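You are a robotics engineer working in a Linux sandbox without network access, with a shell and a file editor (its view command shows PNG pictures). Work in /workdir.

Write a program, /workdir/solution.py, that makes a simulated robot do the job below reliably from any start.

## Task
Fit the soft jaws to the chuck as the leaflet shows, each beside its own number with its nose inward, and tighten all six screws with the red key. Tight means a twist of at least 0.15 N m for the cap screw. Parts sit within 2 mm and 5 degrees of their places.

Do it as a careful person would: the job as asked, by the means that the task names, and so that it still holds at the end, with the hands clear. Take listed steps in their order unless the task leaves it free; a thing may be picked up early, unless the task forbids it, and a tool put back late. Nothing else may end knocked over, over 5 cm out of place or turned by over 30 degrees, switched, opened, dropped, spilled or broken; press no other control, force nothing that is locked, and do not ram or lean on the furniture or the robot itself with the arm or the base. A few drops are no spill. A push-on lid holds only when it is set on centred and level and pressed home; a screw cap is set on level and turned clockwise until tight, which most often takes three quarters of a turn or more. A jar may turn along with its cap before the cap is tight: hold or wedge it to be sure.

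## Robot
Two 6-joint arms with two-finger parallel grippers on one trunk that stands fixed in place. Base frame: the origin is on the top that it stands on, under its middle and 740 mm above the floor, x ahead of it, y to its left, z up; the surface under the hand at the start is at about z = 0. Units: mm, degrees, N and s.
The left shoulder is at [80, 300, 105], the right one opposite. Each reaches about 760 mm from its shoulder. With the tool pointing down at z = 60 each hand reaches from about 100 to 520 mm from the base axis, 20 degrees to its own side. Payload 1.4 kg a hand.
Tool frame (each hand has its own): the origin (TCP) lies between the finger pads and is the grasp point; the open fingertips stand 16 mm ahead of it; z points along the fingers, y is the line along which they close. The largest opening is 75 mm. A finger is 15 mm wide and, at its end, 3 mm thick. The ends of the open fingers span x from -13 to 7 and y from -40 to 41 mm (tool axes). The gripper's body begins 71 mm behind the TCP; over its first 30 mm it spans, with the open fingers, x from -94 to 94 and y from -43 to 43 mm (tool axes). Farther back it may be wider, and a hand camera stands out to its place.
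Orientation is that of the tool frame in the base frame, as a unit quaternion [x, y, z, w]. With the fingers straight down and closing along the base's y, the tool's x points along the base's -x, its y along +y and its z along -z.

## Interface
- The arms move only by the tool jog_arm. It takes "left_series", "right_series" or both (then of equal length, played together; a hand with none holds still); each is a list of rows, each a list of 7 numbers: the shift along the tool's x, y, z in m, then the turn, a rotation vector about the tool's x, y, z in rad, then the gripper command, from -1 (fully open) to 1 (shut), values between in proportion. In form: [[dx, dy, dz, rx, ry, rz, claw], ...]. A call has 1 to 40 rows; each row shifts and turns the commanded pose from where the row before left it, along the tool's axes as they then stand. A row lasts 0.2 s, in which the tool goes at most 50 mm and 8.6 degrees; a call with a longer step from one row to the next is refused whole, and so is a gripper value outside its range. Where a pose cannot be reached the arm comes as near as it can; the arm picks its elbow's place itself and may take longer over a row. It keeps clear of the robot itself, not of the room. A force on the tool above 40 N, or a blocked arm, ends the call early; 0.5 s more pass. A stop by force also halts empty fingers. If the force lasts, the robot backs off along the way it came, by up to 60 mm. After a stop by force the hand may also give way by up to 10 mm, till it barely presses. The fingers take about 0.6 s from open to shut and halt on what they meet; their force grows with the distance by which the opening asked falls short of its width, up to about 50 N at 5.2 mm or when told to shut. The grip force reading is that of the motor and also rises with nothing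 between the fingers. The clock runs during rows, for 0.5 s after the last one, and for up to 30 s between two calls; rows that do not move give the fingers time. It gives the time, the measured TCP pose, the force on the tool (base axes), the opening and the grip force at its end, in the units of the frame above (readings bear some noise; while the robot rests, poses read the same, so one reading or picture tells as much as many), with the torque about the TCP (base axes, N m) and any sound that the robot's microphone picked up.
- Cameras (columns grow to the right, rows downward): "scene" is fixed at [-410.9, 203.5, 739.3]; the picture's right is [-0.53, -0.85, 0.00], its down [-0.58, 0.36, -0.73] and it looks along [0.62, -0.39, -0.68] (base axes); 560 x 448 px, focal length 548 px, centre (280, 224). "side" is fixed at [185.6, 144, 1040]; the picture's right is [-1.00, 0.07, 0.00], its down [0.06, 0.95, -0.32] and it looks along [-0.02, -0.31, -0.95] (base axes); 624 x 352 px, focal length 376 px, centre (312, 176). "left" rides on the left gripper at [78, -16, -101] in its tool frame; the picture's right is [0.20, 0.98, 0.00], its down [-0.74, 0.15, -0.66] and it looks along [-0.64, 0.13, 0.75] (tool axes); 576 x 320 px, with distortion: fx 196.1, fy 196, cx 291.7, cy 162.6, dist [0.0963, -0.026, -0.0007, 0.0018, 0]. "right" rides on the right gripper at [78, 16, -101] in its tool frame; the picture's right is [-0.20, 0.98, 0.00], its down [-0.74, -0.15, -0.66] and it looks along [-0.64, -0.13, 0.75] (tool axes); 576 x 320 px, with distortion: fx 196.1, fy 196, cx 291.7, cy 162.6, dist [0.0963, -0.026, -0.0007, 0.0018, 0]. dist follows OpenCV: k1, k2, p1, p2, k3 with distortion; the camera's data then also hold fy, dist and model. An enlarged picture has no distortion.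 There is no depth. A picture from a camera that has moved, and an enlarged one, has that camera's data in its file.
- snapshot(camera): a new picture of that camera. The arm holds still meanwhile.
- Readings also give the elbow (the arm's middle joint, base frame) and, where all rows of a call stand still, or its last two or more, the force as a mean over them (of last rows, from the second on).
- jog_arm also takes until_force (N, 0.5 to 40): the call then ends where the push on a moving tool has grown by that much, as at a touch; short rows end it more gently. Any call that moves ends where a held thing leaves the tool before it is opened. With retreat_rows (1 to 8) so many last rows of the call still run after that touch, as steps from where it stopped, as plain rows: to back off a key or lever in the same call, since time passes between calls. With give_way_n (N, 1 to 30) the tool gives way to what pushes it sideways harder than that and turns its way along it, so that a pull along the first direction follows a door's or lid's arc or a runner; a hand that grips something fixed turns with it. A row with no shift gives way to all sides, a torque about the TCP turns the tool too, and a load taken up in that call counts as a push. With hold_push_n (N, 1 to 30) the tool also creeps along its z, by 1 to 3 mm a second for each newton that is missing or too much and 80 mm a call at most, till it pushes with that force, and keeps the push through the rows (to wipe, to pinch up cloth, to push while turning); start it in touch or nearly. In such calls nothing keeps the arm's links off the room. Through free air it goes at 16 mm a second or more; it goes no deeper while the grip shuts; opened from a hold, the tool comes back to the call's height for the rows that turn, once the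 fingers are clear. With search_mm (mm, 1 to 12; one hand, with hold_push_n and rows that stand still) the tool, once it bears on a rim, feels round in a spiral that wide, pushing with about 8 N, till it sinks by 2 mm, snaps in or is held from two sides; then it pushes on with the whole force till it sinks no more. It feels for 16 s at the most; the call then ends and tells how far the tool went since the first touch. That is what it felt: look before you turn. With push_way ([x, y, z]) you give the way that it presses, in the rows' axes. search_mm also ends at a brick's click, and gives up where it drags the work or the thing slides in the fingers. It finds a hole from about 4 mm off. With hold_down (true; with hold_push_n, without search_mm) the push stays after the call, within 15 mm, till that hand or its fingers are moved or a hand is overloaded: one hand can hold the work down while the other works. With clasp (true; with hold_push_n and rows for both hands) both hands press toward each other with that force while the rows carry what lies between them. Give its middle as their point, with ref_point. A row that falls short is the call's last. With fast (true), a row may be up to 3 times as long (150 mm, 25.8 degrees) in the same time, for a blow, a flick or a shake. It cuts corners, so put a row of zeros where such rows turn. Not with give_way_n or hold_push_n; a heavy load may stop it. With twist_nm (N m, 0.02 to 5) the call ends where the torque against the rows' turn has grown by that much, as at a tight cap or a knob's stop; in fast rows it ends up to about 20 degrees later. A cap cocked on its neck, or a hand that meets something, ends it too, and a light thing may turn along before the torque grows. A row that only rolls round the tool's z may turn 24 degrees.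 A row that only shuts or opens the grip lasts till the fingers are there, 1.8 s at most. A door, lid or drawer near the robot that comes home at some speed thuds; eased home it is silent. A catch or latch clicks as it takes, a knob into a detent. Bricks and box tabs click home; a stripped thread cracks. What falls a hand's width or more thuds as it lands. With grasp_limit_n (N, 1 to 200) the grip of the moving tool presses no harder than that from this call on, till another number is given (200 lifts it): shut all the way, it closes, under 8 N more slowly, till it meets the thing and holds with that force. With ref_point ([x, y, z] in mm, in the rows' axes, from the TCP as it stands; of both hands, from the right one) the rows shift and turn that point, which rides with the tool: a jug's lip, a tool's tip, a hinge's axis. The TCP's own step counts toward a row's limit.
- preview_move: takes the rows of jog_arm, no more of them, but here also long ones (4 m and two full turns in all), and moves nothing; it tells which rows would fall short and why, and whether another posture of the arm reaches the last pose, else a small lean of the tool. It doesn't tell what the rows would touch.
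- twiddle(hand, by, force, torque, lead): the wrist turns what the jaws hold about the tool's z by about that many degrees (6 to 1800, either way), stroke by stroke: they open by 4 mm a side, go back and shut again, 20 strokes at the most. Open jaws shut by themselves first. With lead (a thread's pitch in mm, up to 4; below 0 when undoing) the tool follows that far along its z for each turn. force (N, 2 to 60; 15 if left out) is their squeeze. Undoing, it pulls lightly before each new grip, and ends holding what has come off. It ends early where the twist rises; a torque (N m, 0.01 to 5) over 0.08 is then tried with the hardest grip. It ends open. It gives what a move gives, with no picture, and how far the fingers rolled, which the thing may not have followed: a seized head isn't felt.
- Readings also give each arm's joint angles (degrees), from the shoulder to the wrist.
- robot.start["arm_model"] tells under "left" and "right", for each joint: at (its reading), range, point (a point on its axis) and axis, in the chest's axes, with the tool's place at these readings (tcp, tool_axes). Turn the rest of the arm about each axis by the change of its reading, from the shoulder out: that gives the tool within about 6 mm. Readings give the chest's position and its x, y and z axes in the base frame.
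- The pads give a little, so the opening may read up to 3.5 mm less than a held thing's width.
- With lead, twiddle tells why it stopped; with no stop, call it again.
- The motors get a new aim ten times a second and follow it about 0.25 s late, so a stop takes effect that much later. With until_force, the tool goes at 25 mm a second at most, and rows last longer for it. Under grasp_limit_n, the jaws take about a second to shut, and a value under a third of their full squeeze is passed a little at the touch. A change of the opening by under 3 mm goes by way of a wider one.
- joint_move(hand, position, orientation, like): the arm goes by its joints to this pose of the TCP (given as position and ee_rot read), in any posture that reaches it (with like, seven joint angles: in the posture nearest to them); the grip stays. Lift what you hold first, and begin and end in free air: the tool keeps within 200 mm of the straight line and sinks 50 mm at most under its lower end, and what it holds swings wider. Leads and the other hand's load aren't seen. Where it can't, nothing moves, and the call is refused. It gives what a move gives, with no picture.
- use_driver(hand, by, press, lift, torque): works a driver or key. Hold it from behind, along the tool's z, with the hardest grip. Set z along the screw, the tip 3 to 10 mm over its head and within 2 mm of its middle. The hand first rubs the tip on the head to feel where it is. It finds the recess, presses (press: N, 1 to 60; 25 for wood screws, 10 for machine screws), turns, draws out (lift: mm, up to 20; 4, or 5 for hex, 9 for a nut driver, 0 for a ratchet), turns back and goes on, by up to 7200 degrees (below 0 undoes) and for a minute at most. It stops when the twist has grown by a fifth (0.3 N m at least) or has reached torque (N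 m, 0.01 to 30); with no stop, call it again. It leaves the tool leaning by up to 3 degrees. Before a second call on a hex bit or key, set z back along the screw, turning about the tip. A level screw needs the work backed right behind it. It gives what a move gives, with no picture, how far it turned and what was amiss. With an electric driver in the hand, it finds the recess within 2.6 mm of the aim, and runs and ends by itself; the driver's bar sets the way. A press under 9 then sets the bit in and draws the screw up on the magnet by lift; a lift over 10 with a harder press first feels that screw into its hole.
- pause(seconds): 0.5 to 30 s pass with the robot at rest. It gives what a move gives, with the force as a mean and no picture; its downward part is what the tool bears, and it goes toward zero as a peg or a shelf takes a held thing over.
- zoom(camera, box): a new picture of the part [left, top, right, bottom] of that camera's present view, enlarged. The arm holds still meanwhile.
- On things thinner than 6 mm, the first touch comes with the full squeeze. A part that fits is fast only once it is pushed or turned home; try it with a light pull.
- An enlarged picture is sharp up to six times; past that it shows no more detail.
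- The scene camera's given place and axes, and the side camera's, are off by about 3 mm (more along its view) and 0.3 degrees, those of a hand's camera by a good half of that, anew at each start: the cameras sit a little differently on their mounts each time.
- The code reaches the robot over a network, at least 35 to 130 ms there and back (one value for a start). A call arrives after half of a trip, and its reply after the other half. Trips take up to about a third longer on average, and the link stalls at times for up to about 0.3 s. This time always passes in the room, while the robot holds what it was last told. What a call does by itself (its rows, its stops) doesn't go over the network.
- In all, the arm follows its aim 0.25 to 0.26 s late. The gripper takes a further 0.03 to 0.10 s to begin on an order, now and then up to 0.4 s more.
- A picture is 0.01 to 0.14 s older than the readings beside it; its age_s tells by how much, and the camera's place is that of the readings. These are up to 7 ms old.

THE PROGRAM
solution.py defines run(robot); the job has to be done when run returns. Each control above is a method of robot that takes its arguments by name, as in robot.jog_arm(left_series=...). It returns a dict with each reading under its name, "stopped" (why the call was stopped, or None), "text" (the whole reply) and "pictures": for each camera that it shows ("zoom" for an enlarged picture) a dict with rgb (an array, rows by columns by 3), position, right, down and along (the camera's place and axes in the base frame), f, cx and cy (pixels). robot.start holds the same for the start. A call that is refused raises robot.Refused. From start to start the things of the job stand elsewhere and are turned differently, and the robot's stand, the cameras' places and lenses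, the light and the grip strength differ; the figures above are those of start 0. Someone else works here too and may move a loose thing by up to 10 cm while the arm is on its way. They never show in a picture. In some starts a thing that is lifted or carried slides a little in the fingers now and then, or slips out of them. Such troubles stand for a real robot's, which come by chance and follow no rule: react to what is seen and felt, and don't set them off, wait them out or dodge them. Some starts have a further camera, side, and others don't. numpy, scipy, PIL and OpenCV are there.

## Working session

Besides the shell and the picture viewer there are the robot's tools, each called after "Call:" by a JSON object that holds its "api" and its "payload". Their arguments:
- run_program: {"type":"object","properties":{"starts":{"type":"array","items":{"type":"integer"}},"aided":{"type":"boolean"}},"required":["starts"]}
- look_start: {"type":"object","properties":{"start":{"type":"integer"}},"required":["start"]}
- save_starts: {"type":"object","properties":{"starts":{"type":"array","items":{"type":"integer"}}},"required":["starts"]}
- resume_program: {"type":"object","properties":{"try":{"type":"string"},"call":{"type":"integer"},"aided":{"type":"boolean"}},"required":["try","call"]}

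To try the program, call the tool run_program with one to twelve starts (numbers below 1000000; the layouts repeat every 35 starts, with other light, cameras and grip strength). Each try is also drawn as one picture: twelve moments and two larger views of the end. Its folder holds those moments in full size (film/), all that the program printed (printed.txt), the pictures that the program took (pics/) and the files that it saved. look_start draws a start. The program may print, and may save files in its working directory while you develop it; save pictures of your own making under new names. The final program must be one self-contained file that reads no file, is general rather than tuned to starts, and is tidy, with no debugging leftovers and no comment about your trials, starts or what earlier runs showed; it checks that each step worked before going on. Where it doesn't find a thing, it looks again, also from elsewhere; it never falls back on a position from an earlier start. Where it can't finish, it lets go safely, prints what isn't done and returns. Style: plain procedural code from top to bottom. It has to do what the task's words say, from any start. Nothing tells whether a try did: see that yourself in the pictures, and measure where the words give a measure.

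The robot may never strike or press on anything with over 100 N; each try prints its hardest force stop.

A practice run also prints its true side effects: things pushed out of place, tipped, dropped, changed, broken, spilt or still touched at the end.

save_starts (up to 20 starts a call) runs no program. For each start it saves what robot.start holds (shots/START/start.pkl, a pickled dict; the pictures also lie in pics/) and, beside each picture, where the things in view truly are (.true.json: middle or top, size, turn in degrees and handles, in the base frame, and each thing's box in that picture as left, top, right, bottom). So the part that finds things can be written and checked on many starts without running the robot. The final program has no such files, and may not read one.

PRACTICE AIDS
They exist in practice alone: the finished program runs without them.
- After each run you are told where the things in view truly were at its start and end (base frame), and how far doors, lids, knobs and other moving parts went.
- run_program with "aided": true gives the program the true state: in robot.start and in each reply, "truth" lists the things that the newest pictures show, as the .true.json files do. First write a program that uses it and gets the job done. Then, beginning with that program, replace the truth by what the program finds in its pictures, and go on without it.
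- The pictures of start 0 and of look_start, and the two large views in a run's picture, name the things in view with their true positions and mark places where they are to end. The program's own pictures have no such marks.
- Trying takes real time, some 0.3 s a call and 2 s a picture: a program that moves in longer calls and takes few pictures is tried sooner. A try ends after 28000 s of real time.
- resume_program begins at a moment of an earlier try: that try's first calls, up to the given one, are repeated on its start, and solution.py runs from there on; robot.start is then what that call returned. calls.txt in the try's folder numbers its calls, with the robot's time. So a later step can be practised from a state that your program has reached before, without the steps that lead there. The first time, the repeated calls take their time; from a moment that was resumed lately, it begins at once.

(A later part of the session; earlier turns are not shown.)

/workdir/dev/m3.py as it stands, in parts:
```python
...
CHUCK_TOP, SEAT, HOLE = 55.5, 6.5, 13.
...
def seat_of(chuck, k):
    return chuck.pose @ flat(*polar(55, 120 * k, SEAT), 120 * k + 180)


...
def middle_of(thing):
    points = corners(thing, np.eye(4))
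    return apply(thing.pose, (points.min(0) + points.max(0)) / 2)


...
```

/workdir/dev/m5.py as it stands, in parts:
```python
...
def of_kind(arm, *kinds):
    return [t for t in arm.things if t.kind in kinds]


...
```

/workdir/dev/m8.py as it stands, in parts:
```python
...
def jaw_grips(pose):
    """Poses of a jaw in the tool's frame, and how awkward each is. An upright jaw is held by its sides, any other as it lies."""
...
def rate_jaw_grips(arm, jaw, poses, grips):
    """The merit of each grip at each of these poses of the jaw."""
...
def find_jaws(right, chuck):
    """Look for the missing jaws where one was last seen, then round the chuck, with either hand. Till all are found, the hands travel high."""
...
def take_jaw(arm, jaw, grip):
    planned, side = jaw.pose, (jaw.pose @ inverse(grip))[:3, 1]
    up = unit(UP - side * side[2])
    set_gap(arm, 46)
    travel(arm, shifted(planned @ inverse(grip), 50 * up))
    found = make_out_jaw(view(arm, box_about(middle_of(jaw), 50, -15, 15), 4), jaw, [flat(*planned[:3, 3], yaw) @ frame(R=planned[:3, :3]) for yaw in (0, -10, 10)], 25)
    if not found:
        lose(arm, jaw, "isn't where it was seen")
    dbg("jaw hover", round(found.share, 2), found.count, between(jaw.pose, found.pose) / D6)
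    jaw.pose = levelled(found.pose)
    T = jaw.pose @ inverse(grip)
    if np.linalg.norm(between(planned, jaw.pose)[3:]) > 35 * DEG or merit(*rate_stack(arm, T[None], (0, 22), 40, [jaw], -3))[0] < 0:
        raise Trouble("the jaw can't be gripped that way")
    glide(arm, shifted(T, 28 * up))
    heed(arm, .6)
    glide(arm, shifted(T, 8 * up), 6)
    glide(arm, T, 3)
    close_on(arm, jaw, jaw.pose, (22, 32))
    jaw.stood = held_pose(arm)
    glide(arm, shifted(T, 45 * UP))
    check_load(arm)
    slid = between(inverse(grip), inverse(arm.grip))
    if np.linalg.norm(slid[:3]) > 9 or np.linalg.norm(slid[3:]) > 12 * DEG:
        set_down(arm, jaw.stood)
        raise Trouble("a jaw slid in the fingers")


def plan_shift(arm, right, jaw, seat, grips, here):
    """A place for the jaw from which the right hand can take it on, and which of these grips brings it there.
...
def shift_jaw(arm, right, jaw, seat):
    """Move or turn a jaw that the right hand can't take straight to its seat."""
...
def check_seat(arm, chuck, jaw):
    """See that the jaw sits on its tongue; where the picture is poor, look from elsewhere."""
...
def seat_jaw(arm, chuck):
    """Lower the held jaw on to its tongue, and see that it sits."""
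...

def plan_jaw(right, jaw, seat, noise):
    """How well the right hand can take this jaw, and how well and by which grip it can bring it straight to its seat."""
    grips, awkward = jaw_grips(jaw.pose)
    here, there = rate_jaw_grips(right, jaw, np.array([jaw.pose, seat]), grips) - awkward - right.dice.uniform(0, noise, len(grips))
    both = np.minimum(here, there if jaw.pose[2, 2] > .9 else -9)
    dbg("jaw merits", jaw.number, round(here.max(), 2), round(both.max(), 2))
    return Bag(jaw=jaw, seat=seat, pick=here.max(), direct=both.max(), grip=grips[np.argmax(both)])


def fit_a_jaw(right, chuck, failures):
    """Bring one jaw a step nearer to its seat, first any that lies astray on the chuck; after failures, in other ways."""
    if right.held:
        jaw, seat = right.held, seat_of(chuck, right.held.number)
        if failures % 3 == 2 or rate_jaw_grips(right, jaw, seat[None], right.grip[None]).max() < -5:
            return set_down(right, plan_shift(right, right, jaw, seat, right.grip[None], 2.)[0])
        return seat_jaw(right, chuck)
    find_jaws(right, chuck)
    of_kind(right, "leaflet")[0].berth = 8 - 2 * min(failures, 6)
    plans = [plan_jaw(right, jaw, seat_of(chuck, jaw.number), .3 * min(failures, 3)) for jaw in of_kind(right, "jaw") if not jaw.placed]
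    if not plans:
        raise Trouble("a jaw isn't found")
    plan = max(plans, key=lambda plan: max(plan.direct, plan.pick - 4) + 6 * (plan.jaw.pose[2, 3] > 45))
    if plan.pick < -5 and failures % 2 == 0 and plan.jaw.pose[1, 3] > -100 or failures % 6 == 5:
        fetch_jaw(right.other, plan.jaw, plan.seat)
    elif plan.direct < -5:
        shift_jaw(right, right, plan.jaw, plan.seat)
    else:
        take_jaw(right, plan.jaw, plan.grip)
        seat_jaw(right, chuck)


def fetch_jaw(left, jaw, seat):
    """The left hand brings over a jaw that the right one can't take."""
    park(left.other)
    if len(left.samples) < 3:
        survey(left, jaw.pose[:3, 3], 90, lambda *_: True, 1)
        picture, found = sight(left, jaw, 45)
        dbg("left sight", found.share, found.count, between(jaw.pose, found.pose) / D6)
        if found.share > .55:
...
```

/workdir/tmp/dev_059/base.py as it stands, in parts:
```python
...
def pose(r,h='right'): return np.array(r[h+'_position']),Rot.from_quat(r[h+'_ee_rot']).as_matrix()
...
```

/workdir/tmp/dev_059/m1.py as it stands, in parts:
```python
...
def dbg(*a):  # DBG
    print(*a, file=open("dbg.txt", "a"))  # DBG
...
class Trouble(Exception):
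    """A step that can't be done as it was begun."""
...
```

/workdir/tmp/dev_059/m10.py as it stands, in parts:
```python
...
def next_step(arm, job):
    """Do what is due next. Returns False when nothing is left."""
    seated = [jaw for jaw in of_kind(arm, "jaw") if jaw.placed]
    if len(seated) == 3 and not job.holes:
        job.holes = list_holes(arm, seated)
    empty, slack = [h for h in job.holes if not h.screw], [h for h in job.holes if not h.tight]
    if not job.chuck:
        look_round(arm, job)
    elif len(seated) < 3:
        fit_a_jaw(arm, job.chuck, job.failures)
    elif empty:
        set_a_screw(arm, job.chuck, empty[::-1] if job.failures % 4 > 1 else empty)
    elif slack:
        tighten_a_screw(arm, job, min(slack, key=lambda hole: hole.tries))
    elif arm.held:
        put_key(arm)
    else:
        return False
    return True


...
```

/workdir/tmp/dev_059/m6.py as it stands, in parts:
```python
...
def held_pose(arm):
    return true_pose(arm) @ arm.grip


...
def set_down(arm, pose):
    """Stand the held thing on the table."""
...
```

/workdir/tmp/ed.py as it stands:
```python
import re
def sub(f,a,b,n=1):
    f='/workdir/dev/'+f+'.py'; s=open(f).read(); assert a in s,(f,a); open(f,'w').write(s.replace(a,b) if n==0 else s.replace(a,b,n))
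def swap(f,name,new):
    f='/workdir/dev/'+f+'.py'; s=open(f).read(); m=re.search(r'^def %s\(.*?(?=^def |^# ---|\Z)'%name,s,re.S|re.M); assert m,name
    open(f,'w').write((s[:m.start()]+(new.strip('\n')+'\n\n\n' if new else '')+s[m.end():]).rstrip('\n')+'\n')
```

View /workdir/tmp/a.jpg

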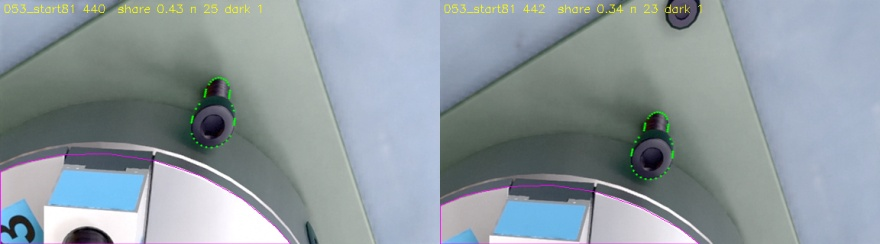

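```bash
cd /workdir/tmp; python - <<'E'
from ed import *
swap('m8','plan_jaw','''
def plan_jaw(right, chuck, jaw, failures):
    """How well the right hand can take this jaw, and how well and by which grip it can bring it straight to its seat."""
    (grips, awkward), seat = jaw_grips(jaw.pose), seat_of(chuck, jaw.number)
    here, there = rate_jaw_grips(right, jaw, np.array([jaw.pose, seat]), grips) - awkward - right.dice.uniform(0, .3 * min(failures, 3), len(grips))
    both = np.minimum(here, there if jaw.pose[2, 2] > .9 else -9)
    dbg("jaw merits", jaw.number, round(here.max(), 2), round(both.max(), 2))
    return Bag(jaw=jaw, seat=seat, pick=here.max(), direct=both.max(), grip=grips[np.argmax(both)])
''')
swap('m8','fit_a_jaw','''
def fit_a_jaw(right, chuck, failures):
    """Bring one jaw a step nearer to its seat; after failures, in other ways.

    A jaw that lies astray on the chuck comes first, and seated jaws that hem it in are taken off.
    """
    if right.held:
        jaw, seat = right.held, seat_of(chuck, right.held.number)
        if failures % 3 == 2 or rate_jaw_grips(right, jaw, seat[None], right.grip[None]).max() < -5:
            return set_down(right, plan_shift(right, right, jaw, seat, right.grip[None], 2.)[0])
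        return seat_jaw(right, chuck)
    find_jaws(right, chuck)
    of_kind(right, "leaflet")[0].berth = 8 - 2 * min(failures, 6)
    loose = [jaw for jaw in of_kind(right, "jaw") if not jaw.placed]
    astray = [jaw for jaw in loose if middle_of(jaw)[2] > CHUCK_TOP]
    plans = [plan_jaw(right, chuck, jaw, failures) for jaw in astray or loose]
    if not plans:
        raise Trouble("a jaw isn't found")
    if astray and failures > 2 and all(plan.pick < -5 for plan in plans):
        plans += [plan_jaw(right, chuck, jaw, failures) for jaw in of_kind(right, "jaw") if jaw.placed]
    plan = max(plans, key=lambda plan: max(plan.direct, plan.pick - 4))
    if not astray and (plan.pick < -5 and failures % 2 == 0 and plan.jaw.pose[1, 3] > -100 or failures % 6 == 5):
        fetch_jaw(right.other, plan.jaw, plan.seat)
    elif plan.direct < -5 or any(jaw is not plan.jaw for jaw in astray):
        shift_jaw(right, right, plan.jaw, plan.seat)
    else:
        take_jaw(right, plan.jaw, plan.grip)
        seat_jaw(right, chuck)
''')
sub('m8','    jaw.stood = held_pose(arm)\n','    jaw.stood, jaw.placed = held_pose(arm), False\n')
sub('m10','''    if len(seated) == 3 and not job.holes:
''','''    if len(seated) == 3 and not job.holes:
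        for jaw in seated:
            check_seat(arm, job.chuck, jaw)
''')
E
cat f1.py | head -30; ls ../shots | sort -n | tr '\n' ' '; ls ../runs | sed 's/.*start//' | sort -nu | tr '\n' ' '
```

```text
from ck import *
import json,glob
import m8
def layout(s):
    T={}
    for f in glob.glob('/workdir/shots/%d/pics/*.true.json'%s):
        for t in json.load(open(f))['things']: T[(t['name'],tuple(t['centre']))]=t
    return list(T.values())
if __name__=='__main__':
    cal=[ck('042_start%d/s2'%s)[0] for s in (38,70,78,91,106,132)]
    R=cal[0]; L=R.other; print('left',L.q/DEG)
    yaw, tilt = grid((0, 180), (0, 8, -8, 16, -16, 24, -24, 32,-32, 40))
    grips=inverse(frame((4, 0, 24), facing(yaw, tilt)))
    rng=np.random.default_rng(0)
    parkedR=joints_for(R,lookout(R,-100,230)); parkedL=L.q.copy()
    for s in range(35):
        js=[t for t in layout(s) if t['name']=='soft jaw']
        for k,t in enumerate(js):
            if t['centre'][0]>150 and t['centre'][1]<60: continue
            res=[]
            for n in range(24):
                c=cal[n%6]; sh=np.r_[rng.uniform(-35,35,2),0]; out=[]
                jaws=[make_jaw(i,flat(*(np.array(u['centre'])*[1,1,0]+sh),u['yaw']+180)@frame((-8.5,0,0))) for i,u in enumerate(js)]
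                for A in (R,L):
                    A.bias,A.sag,A.lift=(c.bias,c.sag,c.lift) if A is not cal[n%6] else (c.bias,c.sag,c.lift); A.blocked=[]; A.held=None; A.things=[make_mast()]+jaws
                    R.q,L.q=parkedR,parkedL
                    sp,fr=rate_stack(A,jaws[k].pose@inverse(grips),(0,20,45),46,[jaws[k]])
                    out.append(np.where(sp>1.5,fr,-99).max())
                res.append(out)
            res=np.array(res); b=res.max(1)
0 1 2 3 4 5 6 7 8 9 10 11 12 13 14 15 16 17 18 19 20 21 22 23 24 25 26 27 28 29 30 31 32 33 34 35 46 54 70 81 89 105 116 124 140 151 159 175 194 210 229 245 280 0 1 2 3 5 8 11 19 21 22 25 27 35 36 38 43 46 48 50 54 55 56 57 62 64 68 70 71 78 81 91 97 106 132 
```

```bash
cd /workdir; ls; ls tmp | head -80; wc -l dev/m*.py; cat tmp/build.py
```

```text
dev
pics
runs
shots
solution.py
start0
tmp
a.jpg
b.jpg
build.py
c1.py
c2.py
cal.py
cal2.py
cal3.py
cal5.pkl
cal5b.pkl
ck.py
clean.py
dbg.txt
dev_029
dev_034
dev_035
dev_041
dev_042
dev_050
dev_055
dev_059
e1.py
e10.py
e11.py
e12.py
e13.py
e14.py
e15.py
e2.py
e3.py
e4.py
e5.py
e6.py
e7.py
e8.py
e9.py
ed.py
f1.py
f2.py
f3.py
f4.py
f5.py
fake.py
fr.py
g1.py
g2.py
g3.py
g4.py
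g5.py
g6.py
g7.py
g8.py
g9.py
grip.py
jawpics.pkl
jawres.pkl
jm.py
k1.py
k10.py
k11.py
k12.py
k2.py
k3.py
k4.py
k5.py
k6.py
k7.py
k8.py
k9.py
kh.py
lg.py
mast.py
mont.py
mount.py
nj.py
p1.py
p2.pkl
p2.py
p3.py
p4.py
   280 dev/m1.py
   105 dev/m10.py
   246 dev/m2.py
   196 dev/m3.py
   235 dev/m4.py
   432 dev/m5.py
   109 dev/m6.py
   276 dev/m7.py
   208 dev/m8.py
   213 dev/m9.py
  2300 total
"""build.py clean | build.py dbg "<drive arguments>" [extra code file]"""
import re,sys,ast
def merged():
    parts=[]
    for k in range(1,11):
        s=open('/workdir/dev/m%d.py'%k).read()
        parts.append(re.sub(r'^from m\d+ import \*\n+','',s).strip('\n'))
    return '\n\n\n'.join(parts)+'\n'
s=merged()
if sys.argv[1]=='clean':
    s=''.join(l for l in s.splitlines(True) if '# DBG' not in l and not l.strip().startswith('dbg('))
    s=open('/workdir/dev/head.txt').read()+s
    out=sys.argv[2] if len(sys.argv)>2 else '/workdir/solution.py'
else:
    s+='\n\n'+open('/workdir/dev/rec.py').read().replace('from m10 import *\n','')
    if len(sys.argv)>3: s+='\n'+open(sys.argv[3]).read()
    s+='\ndef run(robot): drive(robot,%s)\n'%sys.argv[2]
    out='/workdir/solution.py'
ast.parse(s); open(out,'w').write(s); print(out,len(s.splitlines()),'lines')
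```

```bash
cd /workdir/dev; cat m8.py m10.py
```

```text
from m7 import *

# ---------------------------------------------------------------- the jaws


UPRIGHT, ON_END = np.eye(4), frame((0, 0, 26.1), spin(1, -90 * DEG))


def jaw_grips(pose):
    """Poses of a jaw in the tool's frame, and how awkward each is. An upright jaw is held by its sides, any other as it lies."""
    if pose[2, 2] > .9:
        yaw, tilt, x = grid((0, 180), (0, 8, -8, 16, -16, 24, -24, 32, -32, 40), (4, -8, 16))
        return inverse(frame(np.c_[x, 0 * x, 24 + 0 * x], facing(yaw, tilt))), np.abs(tilt) / 100 + np.abs(x - 4) / 50
    roll, yaw, tilt, x = grid((0, 90), (0, 180), range(0, 360, 10), (4, 14, 23))
    holds = frame(np.c_[x, 0 * x, 15 + 0 * x], spin(0, roll * DEG) @ facing(yaw, tilt)) @ frame((0, 0, -7))
    _, askew, rise = (pose @ holds)[:, 2, :3].T
    usable = (np.abs(askew) < .6) & (rise < -.45)
    return inverse(holds[usable]), ((1 + rise) / 2 + np.abs(askew) + np.abs(x - 4) / 100)[usable]


def rate_jaw_grips(arm, jaw, poses, grips):
    """The merit of each grip at each of these poses of the jaw."""
    tools, beads = (poses[:, None] @ inverse(grips)).reshape(-1, 4, 4), hand_beads(arm, 46)
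    merits, lowest = np.full(len(tools), -9.), (apply(tools, beads[:, :3])[..., 2] - beads[:, 3]).min(1)
    if (lowest > 1.5).any():
        merits[lowest > 1.5] = merit(*rate_stack(arm, tools[lowest > 1.5], (0, 22, 45), 46, [jaw], -20), (12, 14))
    return merits.reshape(len(poses), -1)


def find_jaws(right, chuck):
    """Look for the missing jaws where one was last seen, then round the chuck, with either hand. Till all are found, the hands travel high."""
    found = len(of_kind(right, "jaw")) == 3
    right.floor = right.other.floor = 60. if found else 100.
    found = found or "jaw" in right.hints and survey(right, right.hints.pop("jaw"), 200, spot_jaws, 4)
    if not found and not survey(right, chuck.pose[:3, 3], 480, spot_jaws, 9):
        park(right)
        try:
            survey(right.other, np.r_[right.other.base, 0] / 3 + [50, 0, 0], 330, spot_jaws, 7)
        finally:
            park(right.other)
    if len(of_kind(right, "jaw")) == 3:
        right.floor = right.other.floor = 60.


def take_jaw(arm, jaw, grip):
    planned, side = jaw.pose, (jaw.pose @ inverse(grip))[:3, 1]
    up = unit(UP - side * side[2])
    set_gap(arm, 46)
    travel(arm, shifted(planned @ inverse(grip), 50 * up))
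    found = make_out_jaw(view(arm, box_about(middle_of(jaw), 50, -15, 15), 4), jaw, [flat(*planned[:3, 3], yaw) @ frame(R=planned[:3, :3]) for yaw in (0, -10, 10)], 25)
    if not found:
        lose(arm, jaw, "isn't where it was seen")
    dbg("jaw hover", round(found.share, 2), found.count, between(jaw.pose, found.pose) / D6)
    jaw.pose = levelled(found.pose)
    T = jaw.pose @ inverse(grip)
    if np.linalg.norm(between(planned, jaw.pose)[3:]) > 35 * DEG or merit(*rate_stack(arm, T[None], (0, 22), 40, [jaw], -3))[0] < 0:
        raise Trouble("the jaw can't be gripped that way")
    glide(arm, shifted(T, 28 * up))
    heed(arm, .6)
    glide(arm, shifted(T, 8 * up), 6)
    glide(arm, T, 3)
    close_on(arm, jaw, jaw.pose, (22, 32))
    jaw.stood, jaw.placed = held_pose(arm), False
    glide(arm, shifted(T, 45 * UP))
    check_load(arm)
    slid = between(inverse(grip), inverse(arm.grip))
    if np.linalg.norm(slid[:3]) > 9 or np.linalg.norm(slid[3:]) > 12 * DEG:
        set_down(arm, jaw.stood)
        raise Trouble("a jaw slid in the fingers")


def plan_shift(arm, right, jaw, seat, grips, here):
    """A place for the jaw from which the right hand can take it on, and which of these grips brings it there.

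    A jaw that one move can't turn upright is stood on its end first, or else is moved as it lies.
    """
    x, y = grid(range(120, 341, 44), range(-160, 161, 40))
    spots, others = np.c_[x, y, 0 * x], [t for t in arm.things if t is not jaw]
    spots = spots[distance(spots + 15 * UP, others) > 62]
    spots = spots[np.argsort(np.linalg.norm(spots - (jaw.pose[:3, 3] + (200, -20, 0)) / 2, axis=1))][:14]
    for rest in (UPRIGHT, ON_END, grounded(jaw)):
        later, best = jaw_grips(rest)[0], (-5., None, None)
        for spot in spots if (np.abs((rest @ inverse(grips))[:, 2, 1]) < .5).any() else ():
            upright = frame(spot, spin(2, np.arange(0, 360, 20) * DEG))
            poses, there = upright @ rest, rate_jaw_grips(right, jaw, seat[None] if rest is UPRIGHT else upright, later).max(0)
            put = np.minimum(rate_jaw_grips(arm, jaw, poses, grips), here) - 9 * (np.abs((rest @ inverse(grips))[:, 2, 1]) > .5)
            again = rate_jaw_grips(right, jaw, poses, later) if put.max() > -5 else put[:, :1]
            merits = np.minimum(put.max(1), again.max(1)) + np.maximum(np.minimum(again, there).max(1), 0)
            k = np.argmax(merits)
            if merits[k] > best[0]:
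                best = merits[k], poses[k], grips[np.argmax(put[k])]
            if best[0] > 3:
                break
        dbg("shift", arm.hand, best[0], None if best[1] is None else (best[1][:3, 3], best[1][2, :3], yaw_of(best[1])))
        if best[1] is not None:
            return best[1:]
    raise Trouble("there is no place to turn a jaw round")


def shift_jaw(arm, right, jaw, seat):
    """Move or turn a jaw that the right hand can't take straight to its seat."""
    grips, awkward = jaw_grips(jaw.pose)
    here = rate_jaw_grips(arm, jaw, jaw.pose[None], grips)[0] - awkward
    if here.max() < -5:
        raise Trouble("a jaw is out of reach")
    pose, grip = plan_shift(arm, right, jaw, seat, grips[here > -5], here[here > -5])
    take_jaw(arm, jaw, grip)
    set_down(arm, pose)


def check_seat(arm, chuck, jaw):
    """See that the jaw sits on its tongue; where the picture is poor, look from elsewhere."""
    miss = None
    for _ in vantages(arm, middle_of(jaw)):
        on_jaw, on_chuck = make_out_jaw(view(arm, corners(jaw), 9), jaw, [jaw.pose], 5), sight(arm, chuck, 5, of_kind(arm, "jaw"))[1]
        if on_jaw:
            miss = between(seat_of(on_chuck if on_chuck.share > .55 else chuck, jaw.number), on_jaw.pose) / [2, 1.5, 2, 3 * DEG, 3 * DEG, 3 * DEG]
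            dbg("seated", round(on_jaw.share, 2), round(on_chuck.share, 2), miss * [2, 1.5, 2, 3, 3, 3])
            jaw.placed = bool(np.abs(miss).max() < 1)
            jaw.pose = seat_of(chuck, jaw.number) if jaw.placed else on_jaw.pose
            if jaw.placed:
                return
    if miss is None:
        lose(arm, jaw, "isn't seen on its seat")
    raise Trouble("a jaw doesn't sit")


def seat_jaw(arm, chuck):
    """Lower the held jaw on to its tongue, and see that it sits."""
    jaw = arm.held
    travel(arm, shifted(seat_of(chuck, jaw.number), 25 * UP) @ inverse(arm.grip))
    check_load(arm)
    jaw.pose = held_pose(arm)
    picture, found = sight(arm, chuck, 5, of_kind(arm, "jaw"))
    dbg("chuck", round(found.share, 2), found.count, between(chuck.pose, found.pose) / D6)
    seat = seat_of(found if found.share > .6 and found.count > 50 else chuck, jaw.number)
    place, yaw = seat[:3, 3], yaw_of(seat)
    steer(arm, [station(place + z * UP, yaw) for z in (20, 14, 9)])
    settle(arm, flat(*place + 8 * UP, yaw) @ inverse(arm.grip), arm.grip[:3, 3])
    steer(arm, [station(place + z * UP, yaw, push) for z, push in ((6, 0), (4, 0), (2, 0), (0, 1), (0, 4), (0, 7), (0, 7))])
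    dbg("   down", between(seat, held_pose(arm)) / D6)
    for k in range(4):
        phase = 30 * np.arange(12 * k + 1, 12 * k + 13)
        steer(arm, [station(place + polar((1.5 + k) * np.sin(a * DEG), yaw + a / 2.6), yaw + (1 + k) * np.sin(1.5 * a * DEG), 8) for a in phase])
        dbg("   rubbed", between(seat, held_pose(arm)) / D6)
        if tip_of(arm)[2] < place[2] + 1.2:
            break
    steer(arm, [station(tip_of(arm), yaw, 1)])
    let_go(arm, 42)
    glide(arm, shifted(aimed_pose(arm), 35 * UP))
    check_seat(arm, chuck, jaw)


def plan_jaw(right, chuck, jaw, failures):
    """How well the right hand can take this jaw, and how well and by which grip it can bring it straight to its seat."""
    (grips, awkward), seat = jaw_grips(jaw.pose), seat_of(chuck, jaw.number)
    here, there = rate_jaw_grips(right, jaw, np.array([jaw.pose, seat]), grips) - awkward - right.dice.uniform(0, .3 * min(failures, 3), len(grips))
    both = np.minimum(here, there if jaw.pose[2, 2] > .9 else -9)
    dbg("jaw merits", jaw.number, round(here.max(), 2), round(both.max(), 2))
    return Bag(jaw=jaw, seat=seat, pick=here.max(), direct=both.max(), grip=grips[np.argmax(both)])


def fit_a_jaw(right, chuck, failures):
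    """Bring one jaw a step nearer to its seat; after failures, in other ways.

    A jaw that lies astray on the chuck comes first, and seated jaws that hem it in are taken off.
    """
    if right.held:
        jaw, seat = right.held, seat_of(chuck, right.held.number)
        if failures % 3 == 2 or rate_jaw_grips(right, jaw, seat[None], right.grip[None]).max() < -5:
            return set_down(right, plan_shift(right, right, jaw, seat, right.grip[None], 2.)[0])
        return seat_jaw(right, chuck)
    find_jaws(right, chuck)
    of_kind(right, "leaflet")[0].berth = 8 - 2 * min(failures, 6)
    loose = [jaw for jaw in of_kind(right, "jaw") if not jaw.placed]
    astray = [jaw for jaw in loose if middle_of(jaw)[2] > CHUCK_TOP]
    plans = [plan_jaw(right, chuck, jaw, failures) for jaw in astray or loose]
    if not plans:
        raise Trouble("a jaw isn't found")
    if astray and failures > 2 and all(plan.pick < -5 for plan in plans):
        plans += [plan_jaw(right, chuck, jaw, failures) for jaw in of_kind(right, "jaw") if jaw.placed]
    plan = max(plans, key=lambda plan: max(plan.direct, plan.pick - 4))
    if not astray and (plan.pick < -5 and failures % 2 == 0 and plan.jaw.pose[1, 3] > -100 or failures % 6 == 5):
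        fetch_jaw(right.other, plan.jaw, plan.seat)
    elif plan.direct < -5 or any(jaw is not plan.jaw for jaw in astray):
        shift_jaw(right, right, plan.jaw, plan.seat)
    else:
        take_jaw(right, plan.jaw, plan.grip)
        seat_jaw(right, chuck)


def fetch_jaw(left, jaw, seat):
    """The left hand brings over a jaw that the right one can't take."""
    park(left.other)
    if len(left.samples) < 3:
        survey(left, jaw.pose[:3, 3], 90, lambda *_: True, 1)
        picture, found = sight(left, jaw, 45)
        dbg("left sight", found.share, found.count, between(jaw.pose, found.pose) / D6)
        if found.share > .55:
            note_sighting(left, picture, found)
            calibrate(left, jaw)
        calibrate_on(left, jaw, (20, 0, 95), 6)
    try:
        shift_jaw(left, left.other, jaw, seat)
    finally:
        if left.held:
            set_down(left, jaw.stood)
        park(left)
from m9 import *

# ---------------------------------------------------------------- the job


def tighten_a_screw(arm, job, hole):
    """If this screw has given trouble twice, see first that it is there."""
    hole.tries += 1
    if arm.held and (hole.tries % 3 == 0 or abs(creep_of(arm)[0]) > 19):
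        put_key(arm)
    if hole.tries % 3 == 0:
        check_hole(arm, hole)
    if not arm.held:
        if not of_kind(arm, "key") and not survey(arm, arm.hints.get("key", job.chuck.pose[:3, 3]), 450, spot_key, 10):
            raise Trouble("the key isn't found")
        take_key(arm, of_kind(arm, "key")[0])
        if creep_of(arm)[2] < -8:
            put_key(arm)
            raise Trouble("the key slid in the fingers")
    tighten(arm, hole)


def look_round(arm, job):
    job.chuck = find_chuck(arm)
    park(arm.other)
    survey(arm, job.chuck.pose[:3, 3], 520, spot_tools, 12)
    find_screws(arm, job.chuck)
    find_jaws(arm, job.chuck)


def next_step(arm, job):
    """Do what is due next. Returns False when nothing is left."""
    seated = [jaw for jaw in of_kind(arm, "jaw") if jaw.placed]
    if len(seated) == 3 and not job.holes:
        for jaw in seated:
            check_seat(arm, job.chuck, jaw)
        job.holes = list_holes(arm, seated)
    empty, slack = [h for h in job.holes if not h.screw], [h for h in job.holes if not h.tight]
    if not job.chuck:
        look_round(arm, job)
    elif len(seated) < 3:
        fit_a_jaw(arm, job.chuck, job.failures)
    elif empty:
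        set_a_screw(arm, job.chuck, empty[::-1] if job.failures % 4 > 1 else empty)
    elif slack:
        tighten_a_screw(arm, job, min(slack, key=lambda hole: hole.tries))
    elif arm.held:
        put_key(arm)
    else:
        return False
    return True


def attempt(arm, job):
    """Take the next step; after a mishap, bring the hand up. Returns False when there is no going on."""
    arm.daring = arm.other.daring = min(job.failures, 4)
    try:
        going, job.failures = next_step(arm, job), 0
    except (Trouble, arm.robot.Refused) as trouble:
        print("Trying again:", trouble)
        dbg("TROUBLE", trouble)
        job.failures += 1
        going = job.failures < 12
        if not arm.held:
            withdraw(arm)
    return going


def begin(robot):
    right, left = make_arm(robot, "right"), make_arm(robot, "left")
    right.other, left.other = left, right
    right.things = left.things = [make_mast()]
    right.hints = left.hints = {}
    return right, Bag(chuck=None, holes=[], failures=0)


def finish(arm, job):
    """Put down what the hand still holds, and take the arm away."""
    for _ in range(3):
        try:
            if arm.held:
                {"key": put_key, "screw": lay_screw, "jaw": lambda _: set_down(arm, arm.held.stood)}[arm.held.kind](arm)
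            return park(arm) if job.chuck else None
        except (Trouble, arm.robot.Refused) as trouble:
            print("Trying again:", trouble)


def report(arm, job):
    jaws = sum(jaw.placed for jaw in of_kind(arm, "jaw"))
    screws, tight = sum(bool(hole.screw) for hole in job.holes), sum(hole.tight for hole in job.holes)
    if tight == 6 and of_kind(arm, "key") and not arm.held:
        print("Done: three jaws are fitted, six screws are tight and the key is back in its holder.")
    elif tight == 6:
        print("Not done: the key isn't back in its holder.")
    else:
        print("Not done: %d jaws aren't fitted, %d screws aren't in and %d aren't tight." % (3 - jaws, 6 - screws, 6 - tight))


def run(robot):
    arm, job = begin(robot)
    for _ in range(90):
        if not attempt(arm, job):
            break
    finish(arm, job)
    report(arm, job)
```

```bash
cd /workdir/dev; cat m6.py m9.py
```

```text
from m5 import *

# ---------------------------------------------------------------- holding things


def rate_stack(arm, poses, heights, gap, skip, floor=0.):
    """The least joint room and clearance over these heights above the poses; after failures, tighter places pass."""
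    ratings = np.array([rate(arm, shifted(poses, h * UP), gap, skip, False, floor) for h in heights])
    return ratings[:, 0].min(0), ratings[:, 1].min(0) + arm.daring


def merit(spare, free, enough=(12, 10)):
    return np.where((spare > 1.5) & (free > 1), np.minimum(spare / enough[0], 1) + np.minimum(free / enough[1], 1), -9)


def held_pose(arm):
    return true_pose(arm) @ arm.grip


def check_grip(arm, reach, spread, guesses=((np.eye(4),),)):
    """Measure how the thing lies in the hand."""
    thing = arm.held
    thing.pose = held_pose(arm)
    picture = prepare(look(arm, corners(thing), 8), None if thing.kind == "key" else arm.mount)
    found = max((locate(picture, thing, thing.pose @ slips, reach, spread, False) for slips in guesses), key=lambda found: found.share)
    dbg("in hand", round(found.share, 2), found.count, between(thing.pose, found.pose) / D6, "gap", arm.gap)
    if found.share > .55:
        arm.grip = inverse(true_pose(arm)) @ found.pose
    return found.share > .55


def check_load(arm):
    """Look at the jaw or screw in the hand; if it isn't where it was, it has slid between the fingers."""
    if arm.held.kind == "jaw":
        return check_grip(arm, 5, (3, 3, 3, 3, 5, 3)) or check_grip(arm, 22, (10, 3, 10, 3, 20, 3))
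    return check_grip(arm, 4, (.7, .5, .7, 1, 1.5, 1)) or check_grip(arm, 10, (4, .5, 4, 1, 15, 1))


def close_on(arm, thing, pose, widths):
    """Shut the fingers on a thing that stands at this pose; their opening tells whether they have it."""
    before = arm.gap
    set_gap(arm, 0)
    dbg("grasp", thing.kind, arm.gap, arm.reading[arm.hand + "_grip_force"])
    if not widths[0] < arm.gap < widths[1]:
        set_gap(arm, before)
        glide(arm, shifted(aimed_pose(arm) @ frame((0, 0, -30)), 15 * UP))
        lose(arm, thing, "wasn't caught")
    arm.held, arm.grip, thing.width = thing, inverse(true_pose(arm)) @ pose, min(arm.gap, widths[0] + 3)


def let_go(arm, gap):
    arm.held.pose = held_pose(arm)
    arm.held = None
    set_gap(arm, gap)


def tip_of(arm):
    return held_pose(arm)[:3, 3]


def held_yaw(arm, near):
    return near + wrap(yaw_of(held_pose(arm)) - near)


def station(place, yaw, push=0., lean=(0, 0, 0)):
    """A pose for the held thing, with the millimetres by which to push on it there. lean: where its top leans to, in degrees."""
    return frame(place, turn(np.cross(UP, lean) * DEG) @ spin(2, yaw * DEG)), push


def steer(arm, stations, **options):
    """Bring the held thing through these stations; where the wrist can't bend far enough, it leans a little."""
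    poses, pushes = (np.array(a) for a in zip(*stations))
    for _ in range(4):
        path = joints_for(arm, poses @ inverse(arm.grip))
        excess = np.clip(path[:, 3] - HIGH[3] + .1 * DEG * pushes, 0, 3 * DEG)
        poses[:, :3, :3] = spin(2, path[:, 0]) @ spin(1, -.8 * excess) @ spin(2, -path[:, 0]) @ poses[:, :3, :3]
    if room(path).min() < -2.5:
        raise Trouble("the " + arm.held.kind + " can't be brought there")
    return follow(arm, [q + push * pressing(arm, q, arm.grip[:3, 3]) if push else q for q, push in zip(path, pushes)], **options)


def swing(place, start, end, pace, push=0.):
    return [station(place, yaw, push) for yaw in np.linspace(start, end, int(np.ceil(abs(end - start) / pace + .01)) + 1)[1:]]


def straight(arm, level, yaw, step=4.):
    """Stations straight up or down from where the tip is."""
    tip = tip_of(arm)
    return [station([*tip[:2], z], yaw) for z in np.linspace(tip[2], level, int(abs(level - tip[2]) / step) + 2)[1:]]


def goes_on_down(arm, level, yaw):
    """Whether a tip that is pushed on a hole's mouth at this level has found the way in."""
    tip = tip_of(arm)
    if tip[2] < level - 2.8:
        steer(arm, [station([*tip[:2], level - z], yaw, 6) for z in (2, 4, 6, 7)])
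        dbg("   deeper", tip_of(arm)[2] - level)
    return tip_of(arm)[2] < level - 8


def set_down(arm, pose):
    """Stand the held thing on the table."""
    travel(arm, shifted(pose, 35 * UP) @ inverse(arm.grip))
    check_load(arm)
    steer(arm, [(shifted(pose, z * UP), push) for z, push in ((30, 0), (24, 0), (18, 0), (13, 0), (9, 0), (6, 0), (3, 0), (1, 1), (0, 3), (-1, 5), (-2, 6))])
    dbg("set down", tip_of(arm) - pose[:3, 3], between(pose, held_pose(arm))[3:] / DEG)
    steer(arm, [(frame(tip_of(arm), pose[:3, :3]), 0)])
    let_go(arm, arm.gap + 20)
    glide(arm, shifted(aimed_pose(arm), 45 * UP))
from m8 import *

# ---------------------------------------------------------------- the screws

COUNTERBORE = 6.8


def screw_hold(angle, askew=0, shank=False):
    """The tool's pose in a screw's frame when the fingertips hold its head or shank, at this angle to its axis."""
    R = facing(0, angle) @ spin(2, askew * DEG)
    return frame([0, 0, 9 if shank else 31.5] - R @ [0, 0, 12.5 if shank else 11], R)


def plan_put(arm, hole, hold):
    """The best yaw at which to bring a screw so held into this hole: (merit, yaw)."""
    turns = np.arange(-150, 151, 10)
    yaws = bearing_of(arm, mouth_of(hole)) + turns
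    poses = frame(mouth_of(hole), spin(2, yaws * DEG)) @ hold
    across = np.abs(np.sin((yaws - yaw_of(hole.jaw.pose)) * DEG))
    merits = merit(*rate_stack(arm, poses, (18, -20), 20, [hole.jaw]), (12, 8)) - np.abs(turns) / 600 - across / 5
    return merits.max(), yaws[np.argmax(merits)]


def plan_pick(arm, screw, hole):
    """The best way to take this screw, for that hole if one is given: (merit, its pose turned to the hand, hold, opening)."""
    poses, best = screw.pose @ frame(R=spin(2, np.arange(0, 360, 7.5) * DEG)), (-5., None, None, None)
    for_hole = grid((False,), (10, 20, 0, 30, 40, 50, 60, 70, -15, -30, -40, -50, -60), (0,))
    anyhow = grid((False, True), (-50, 45, 25, 5, -30, 90, 100, 75, 115, 60, 130, -90, -105, -75, -120), (0, 20, -20, 38, -38))
    for shank, angle, askew in zip(*(for_hole if hole else anyhow)):
        hold = screw_hold(angle, askew, shank)
        awkward = abs(angle - 10) / 100 if hole else abs(askew) / 70 + .7 * (abs(angle) > 50) + .3 * shank
        put = -9 if 2 - awkward < best[0] or shank and abs(abs(angle) - 95) > 30 else plan_put(arm, hole, hold)[0] if hole else 2
        for gap in np.array([30, 22]) - 7 * shank if put - awkward > best[0] else ():
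            tools = poses @ hold
            aside = np.abs(joints_for(arm, tools)[:, 5]) / DEG / 500 + 2 * np.abs(tools[:, 2, 1]) + (30 - gap) / 60
            merits = np.minimum(merit(*rate_stack(arm, tools, (0, 40), gap, [screw], -8), (10, 8)) - aside, put) - awkward
            if merits.max() > best[0]:
                best = merits.max(), poses[np.argmax(merits)], hold, gap
    return best


def inspect_screw(arm, screw, hover):
    """Look at a screw from a side from which most of it shows, and from the hover pose; make out anew how it rests."""
    point, pictures = middle_of(screw), []
    sides = frame(point, spin(2, np.array([50, -50, 35, -35, 20, -20]) * arm.dice.choice((-1, 1)) * DEG)) @ frame(15 * UP - point) @ hover
    spare, free = rate(arm, sides)
    others, q = viewpoints(arm, point, (15, 0, 75), range(-105, 106, 15), (0, 15, 30, 45), (-25, 0, 25), 10)
    sides = np.vstack([sides[(spare > 1) & (free > 10)], others[np.argsort(span(q, joints_for(arm, hover)) + arm.dice.uniform(0, 30, len(q)))]])
    axis = apply(screw.pose, np.linspace(screw.sunk + 5, SCREW - 3, 3)[:, None] * UP)[:, None]
    lines = axis + np.linspace(.04, 1, 40)[:, None] * ((sides @ arm.mount)[:, None, None, :3, 3] - axis)
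    shown = (distance(lines, [t for t in arm.things if t is not screw]).min(-1) > 2).sum(-1)
    dbg("   views", shown[:9], shown.max(initial=0))
    for T in list(sides[np.argsort(-shown, kind="stable")[:1]]) + [hover]:
        travel(arm, T)
        pictures.append(screw_view(arm, point, 30))
    seen = make_out_screw(arm, pictures, point, 16, [screw]) or make_out_screw(arm, pictures[:1], point, 16, [screw])
    if not seen or distance(middle_of(seen), [s for s in of_kind(arm, "screw") if s is not screw]) < 2:
        lose(arm, screw, "isn't where it was seen")
    vars(screw).update(vars(seen))


def take_screw(arm, screw, hole):
    for _ in range(3):
        merit_of_it, pose, hold, gap = plan_pick(arm, screw, hole)
        if pose is None:
            lose(arm, screw, "is out of reach")
        dbg("pick", round(merit_of_it, 2), pose[:3, 3], joints_for(arm, pose @ hold) / DEG, "angle", round(np.arcsin(hold[0, 2]) / DEG), gap)
        set_gap(arm, 44)
        inspect_screw(arm, screw, shifted(pose @ hold, 45 * UP))
        bend = np.cross(pose[:3, 2], screw.pose[:3, 2])
        if np.linalg.norm(bend) < 14 * DEG and pose[:3, 2] @ screw.pose[:3, 2] > 0:
            pose = frame(screw.pose[:3, 3], turn(bend) @ pose[:3, :3])
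            if merit(*rate_stack(arm, (pose @ hold)[None], (0, 20), gap - 4, [screw], -10))[0] > 0:
                break
    else:
        raise Trouble("a screw can't be gripped")
    T = pose @ hold
    set_gap(arm, gap)
    glide(arm, shifted(T, 16 * UP))
    settle(arm, shifted(T, 16 * UP), (0, 0, 11), 1.)
    glide(arm, T, 3)
    dbg("at grasp", between(T, true_pose(arm)) / D6)
    close_on(arm, screw, pose, (9.3, 14.5) if hole else (4, 16.5))
    arm.grip = inverse(frame(hold[:3, 3] + (inverse(pose) @ true_pose(arm) - hold)[:3, 3] * [1, 0, 1], hold[:3, :3]))
    glide(arm, shifted(T, 45 * UP))
    vars(screw).update(vars(make_screw(pose)))
    check_load(arm)


def peck_in(arm, floor, yaw):
    """Set the tip on the floor of the counterbore, each time where the hole is likeliest to be, till it goes in."""
    ray = unit(tip_of(arm) - (true_pose(arm) @ arm.mount)[:3, 3])
    errors = arm.dice.normal(0, .7, (1500, 3)) + arm.dice.normal(0, 1.3, (1500, 1)) * ray
    near = np.linalg.norm(errors[:300, None, :2] - errors[:, :2], axis=2) < 1
    belief, drift = np.ones(len(errors)), np.zeros(3)
    for k in range(9):
        guess = floor - np.r_[errors[np.argmax(near @ belief), :2], belief @ errors[:, 2] / belief.sum()]
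        spot = guess - drift
        steer(arm, straight(arm, spot[2] + 3.5, yaw))
        settle(arm, flat(*spot + 3.5 * UP, yaw) @ inverse(arm.grip), arm.grip[:3, 3], .6, 2)
        above = tip_of(arm)  # DBG
        steer(arm, [station(spot + z * UP, yaw, push) for z, push in ((2, 0), (.5, 1), (0, 4), (0, 7), (0, 7))])
        tip = tip_of(arm)
        dbg("   peck", k, *[spin(2, -yaw * DEG) @ (p - floor) for p in (guess, above, tip)])
        if goes_on_down(arm, spot[2], yaw):
            return True
        miss = tip + errors - floor
        belief *= (np.exp(-(miss[:, 2] / 1.2) ** 2 / (k + 1)) + .02) * np.where(np.hypot(miss[:, 0], miss[:, 1]) < 1, .2, 1)
        drift += .4 * np.clip(tip - guess, -1, 1) * [1, 1, 0]
    return False


def hole_is_empty(arm, hole):
    """Whether a picture from here shows the hole without a screw's head; None if it doesn't tell."""
    picture, on_jaw = sight(arm, hole.jaw, 7, of_kind(arm, "screw"))
    head = make_screw(on_jaw.pose @ frame((hole.x, 0, 31.3 + PROUD - SCREW)), SCREW - PROUD)
    found = locate(prepare(picture, arm.mount), head, [head.pose], 1, (.5, .5, 2, 1, 1, 1), False)
    dbg("   in hole", round(on_jaw.share, 2), on_jaw.count, between(hole.jaw.pose, on_jaw.pose) / D6, round(found.share, 2), found.count, (inverse(on_jaw.pose) @ found.pose)[:3, 3], darkness(picture, head))
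    if on_jaw.share > .7 and on_jaw.count > 35:
        return bool(found.share < .5 or darkness(picture, head) > .55)


def check_hole(arm, hole):
    """See that the screw is in its hole; where that is in doubt, look from elsewhere."""
    verdicts = []
    for _ in vantages(arm, mouth_of(hole)):
        verdicts.append(hole_is_empty(arm, hole))
        if False in verdicts:
            return
    if True in verdicts:
        screw, hole.screw = hole.screw, None
        lose(arm, screw, "isn't in its hole")


def put_screw(arm, hole):
    """Feel the held screw into its hole, let it drop home and see that it is there."""
    screw, jaw = arm.held, hole.jaw
    worth, yaw = plan_put(arm, hole, inverse(arm.grip))
    travel(arm, flat(*mouth_of(hole) + 18 * UP, yaw) @ inverse(arm.grip))
    check_load(arm)
    screw.pose = held_pose(arm)
    found = sight(arm, jaw, 6, of_kind(arm, "screw"))[1]
    dbg("jaw", round(worth, 2), round(found.share, 2), found.count, between(jaw.pose, found.pose) / D6, "yaw", round(wrap(yaw - yaw_of(jaw.pose))))
    mouth = apply(found.pose, (hole.x, 0, 30)) if found.share > .6 and found.count > 40 else mouth_of(hole)
    steer(arm, [station(mouth + z * UP, yaw) for z in (13, 8, 4)])
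    settle(arm, flat(*mouth + 4 * UP, yaw) @ inverse(arm.grip), arm.grip[:3, 3])
    if not peck_in(arm, mouth - COUNTERBORE * UP, yaw):
        steer(arm, straight(arm, mouth[2] + 18, yaw))
        raise Trouble("a screw doesn't find its hole")
    steer(arm, straight(arm, mouth[2] - 19, yaw))
    dbg("   release", spin(2, -yaw * DEG) @ (tip_of(arm) - mouth))
    let_go(arm, 21)
    vars(screw).update(vars(make_screw(frame(mouth_of(hole) + (PROUD - SCREW) * UP), SCREW - PROUD)))
    screw.placed, hole.screw = True, screw
    glide(arm, shifted(aimed_pose(arm), 20 * UP))
    set_gap(arm, 44)
    check_hole(arm, hole)


def lay_screw(arm):
    """Put the held screw down in the open: standing if it is held from above, else lying with its head toward the robot."""
    spots = np.r_[arm.base, 0] + polar(*grid(range(305, 441, 45), range(-25, 46, 7)))
    spots = spots[np.argsort(np.linalg.norm(spots - tip_of(arm), axis=1) / 12 - distance(spots, [t for t in arm.things if t is not arm.held]))][:10]
    way = inverse(arm.grip)[:3, 2]
    turned, lying = spin(2, -np.arctan2(way[1], way[0])), way[2] > -.6
    rest = frame(6 * UP, spin(1, 86 * DEG) @ turned) @ frame(-17.5 * UP) if lying else frame(R=turned)
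    k, yaw = grid(range(len(spots)), range(-180, 180, 15))
    tools = frame(spots[k.astype(int)], spin(2, (bearing_of(arm, spots.T)[k.astype(int)] + yaw) * DEG)) @ rest @ inverse(arm.grip)
    merits = merit(*rate_stack(arm, tools, (0, 40), 24, [], -8)) + lying * np.minimum(np.abs(yaw), 165) / 50 - k / 12
    dbg("lay screw", merits.max(), yaw[np.argmax(merits)], tools[np.argmax(merits)][:3, 3])
    if merits.max() < -4:
        raise Trouble("there is no place to put a screw down")
    T = tools[np.argmax(merits)]
    if not lying:
        return set_down(arm, T @ arm.grip)
    travel(arm, shifted(T, 40 * UP))
    glide(arm, shifted(T, 10 * UP))
    glide(arm, T, 2.5)
    let_go(arm, 24)
    glide(arm, shifted(T, 40 * UP))


def find_screws(arm, chuck):
    """Look for the missing screws where one was last seen, then all about."""
    if "screw" not in arm.hints or not survey(arm, arm.hints.pop("screw"), 200, spot_screws, 4):
        survey(arm, np.mean([t.pose[:3, 3] for t in of_kind(arm, "chuck", "block")], 0), 430, spot_screws, 12)


def set_a_screw(arm, chuck, holes):
    """Bring one screw a step nearer to the first of these holes that it can be brought to."""
    if not arm.held:
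        if len(of_kind(arm, "screw")) < 6:
            find_screws(arm, chuck)
        loose = [screw for screw in of_kind(arm, "screw") if not screw.placed]
        if not loose:
            raise Trouble("a screw isn't found")
        for purpose in holes + [None]:
            merits = [plan_pick(arm, screw, purpose)[0] + arm.dice.uniform(0, .2) for screw in loose]
            if max(merits) > -4:
                break
        take_screw(arm, loose[np.argmax(merits)], purpose)
        holes = [purpose] + holes if purpose else []
    arm.held.tries += 1
    for hole in holes if arm.held.tries < 4 else ():
        if plan_put(arm, hole, inverse(arm.grip))[0] > -5:
            return put_screw(arm, hole)
    lay_screw(arm)


def list_holes(arm, jaws):
    """The six holes, first those that take a screw from the fewest sides."""
    holes = [Bag(jaw=jaw, x=x, screw=None, turned=0., tight=False, tries=0) for jaw in jaws for x in (HOLE, -HOLE)]
    return sorted(holes, key=lambda hole: sum(plan_put(arm, hole, screw_hold(angle))[0] for angle in (-60, -50, -40, 60)))
```

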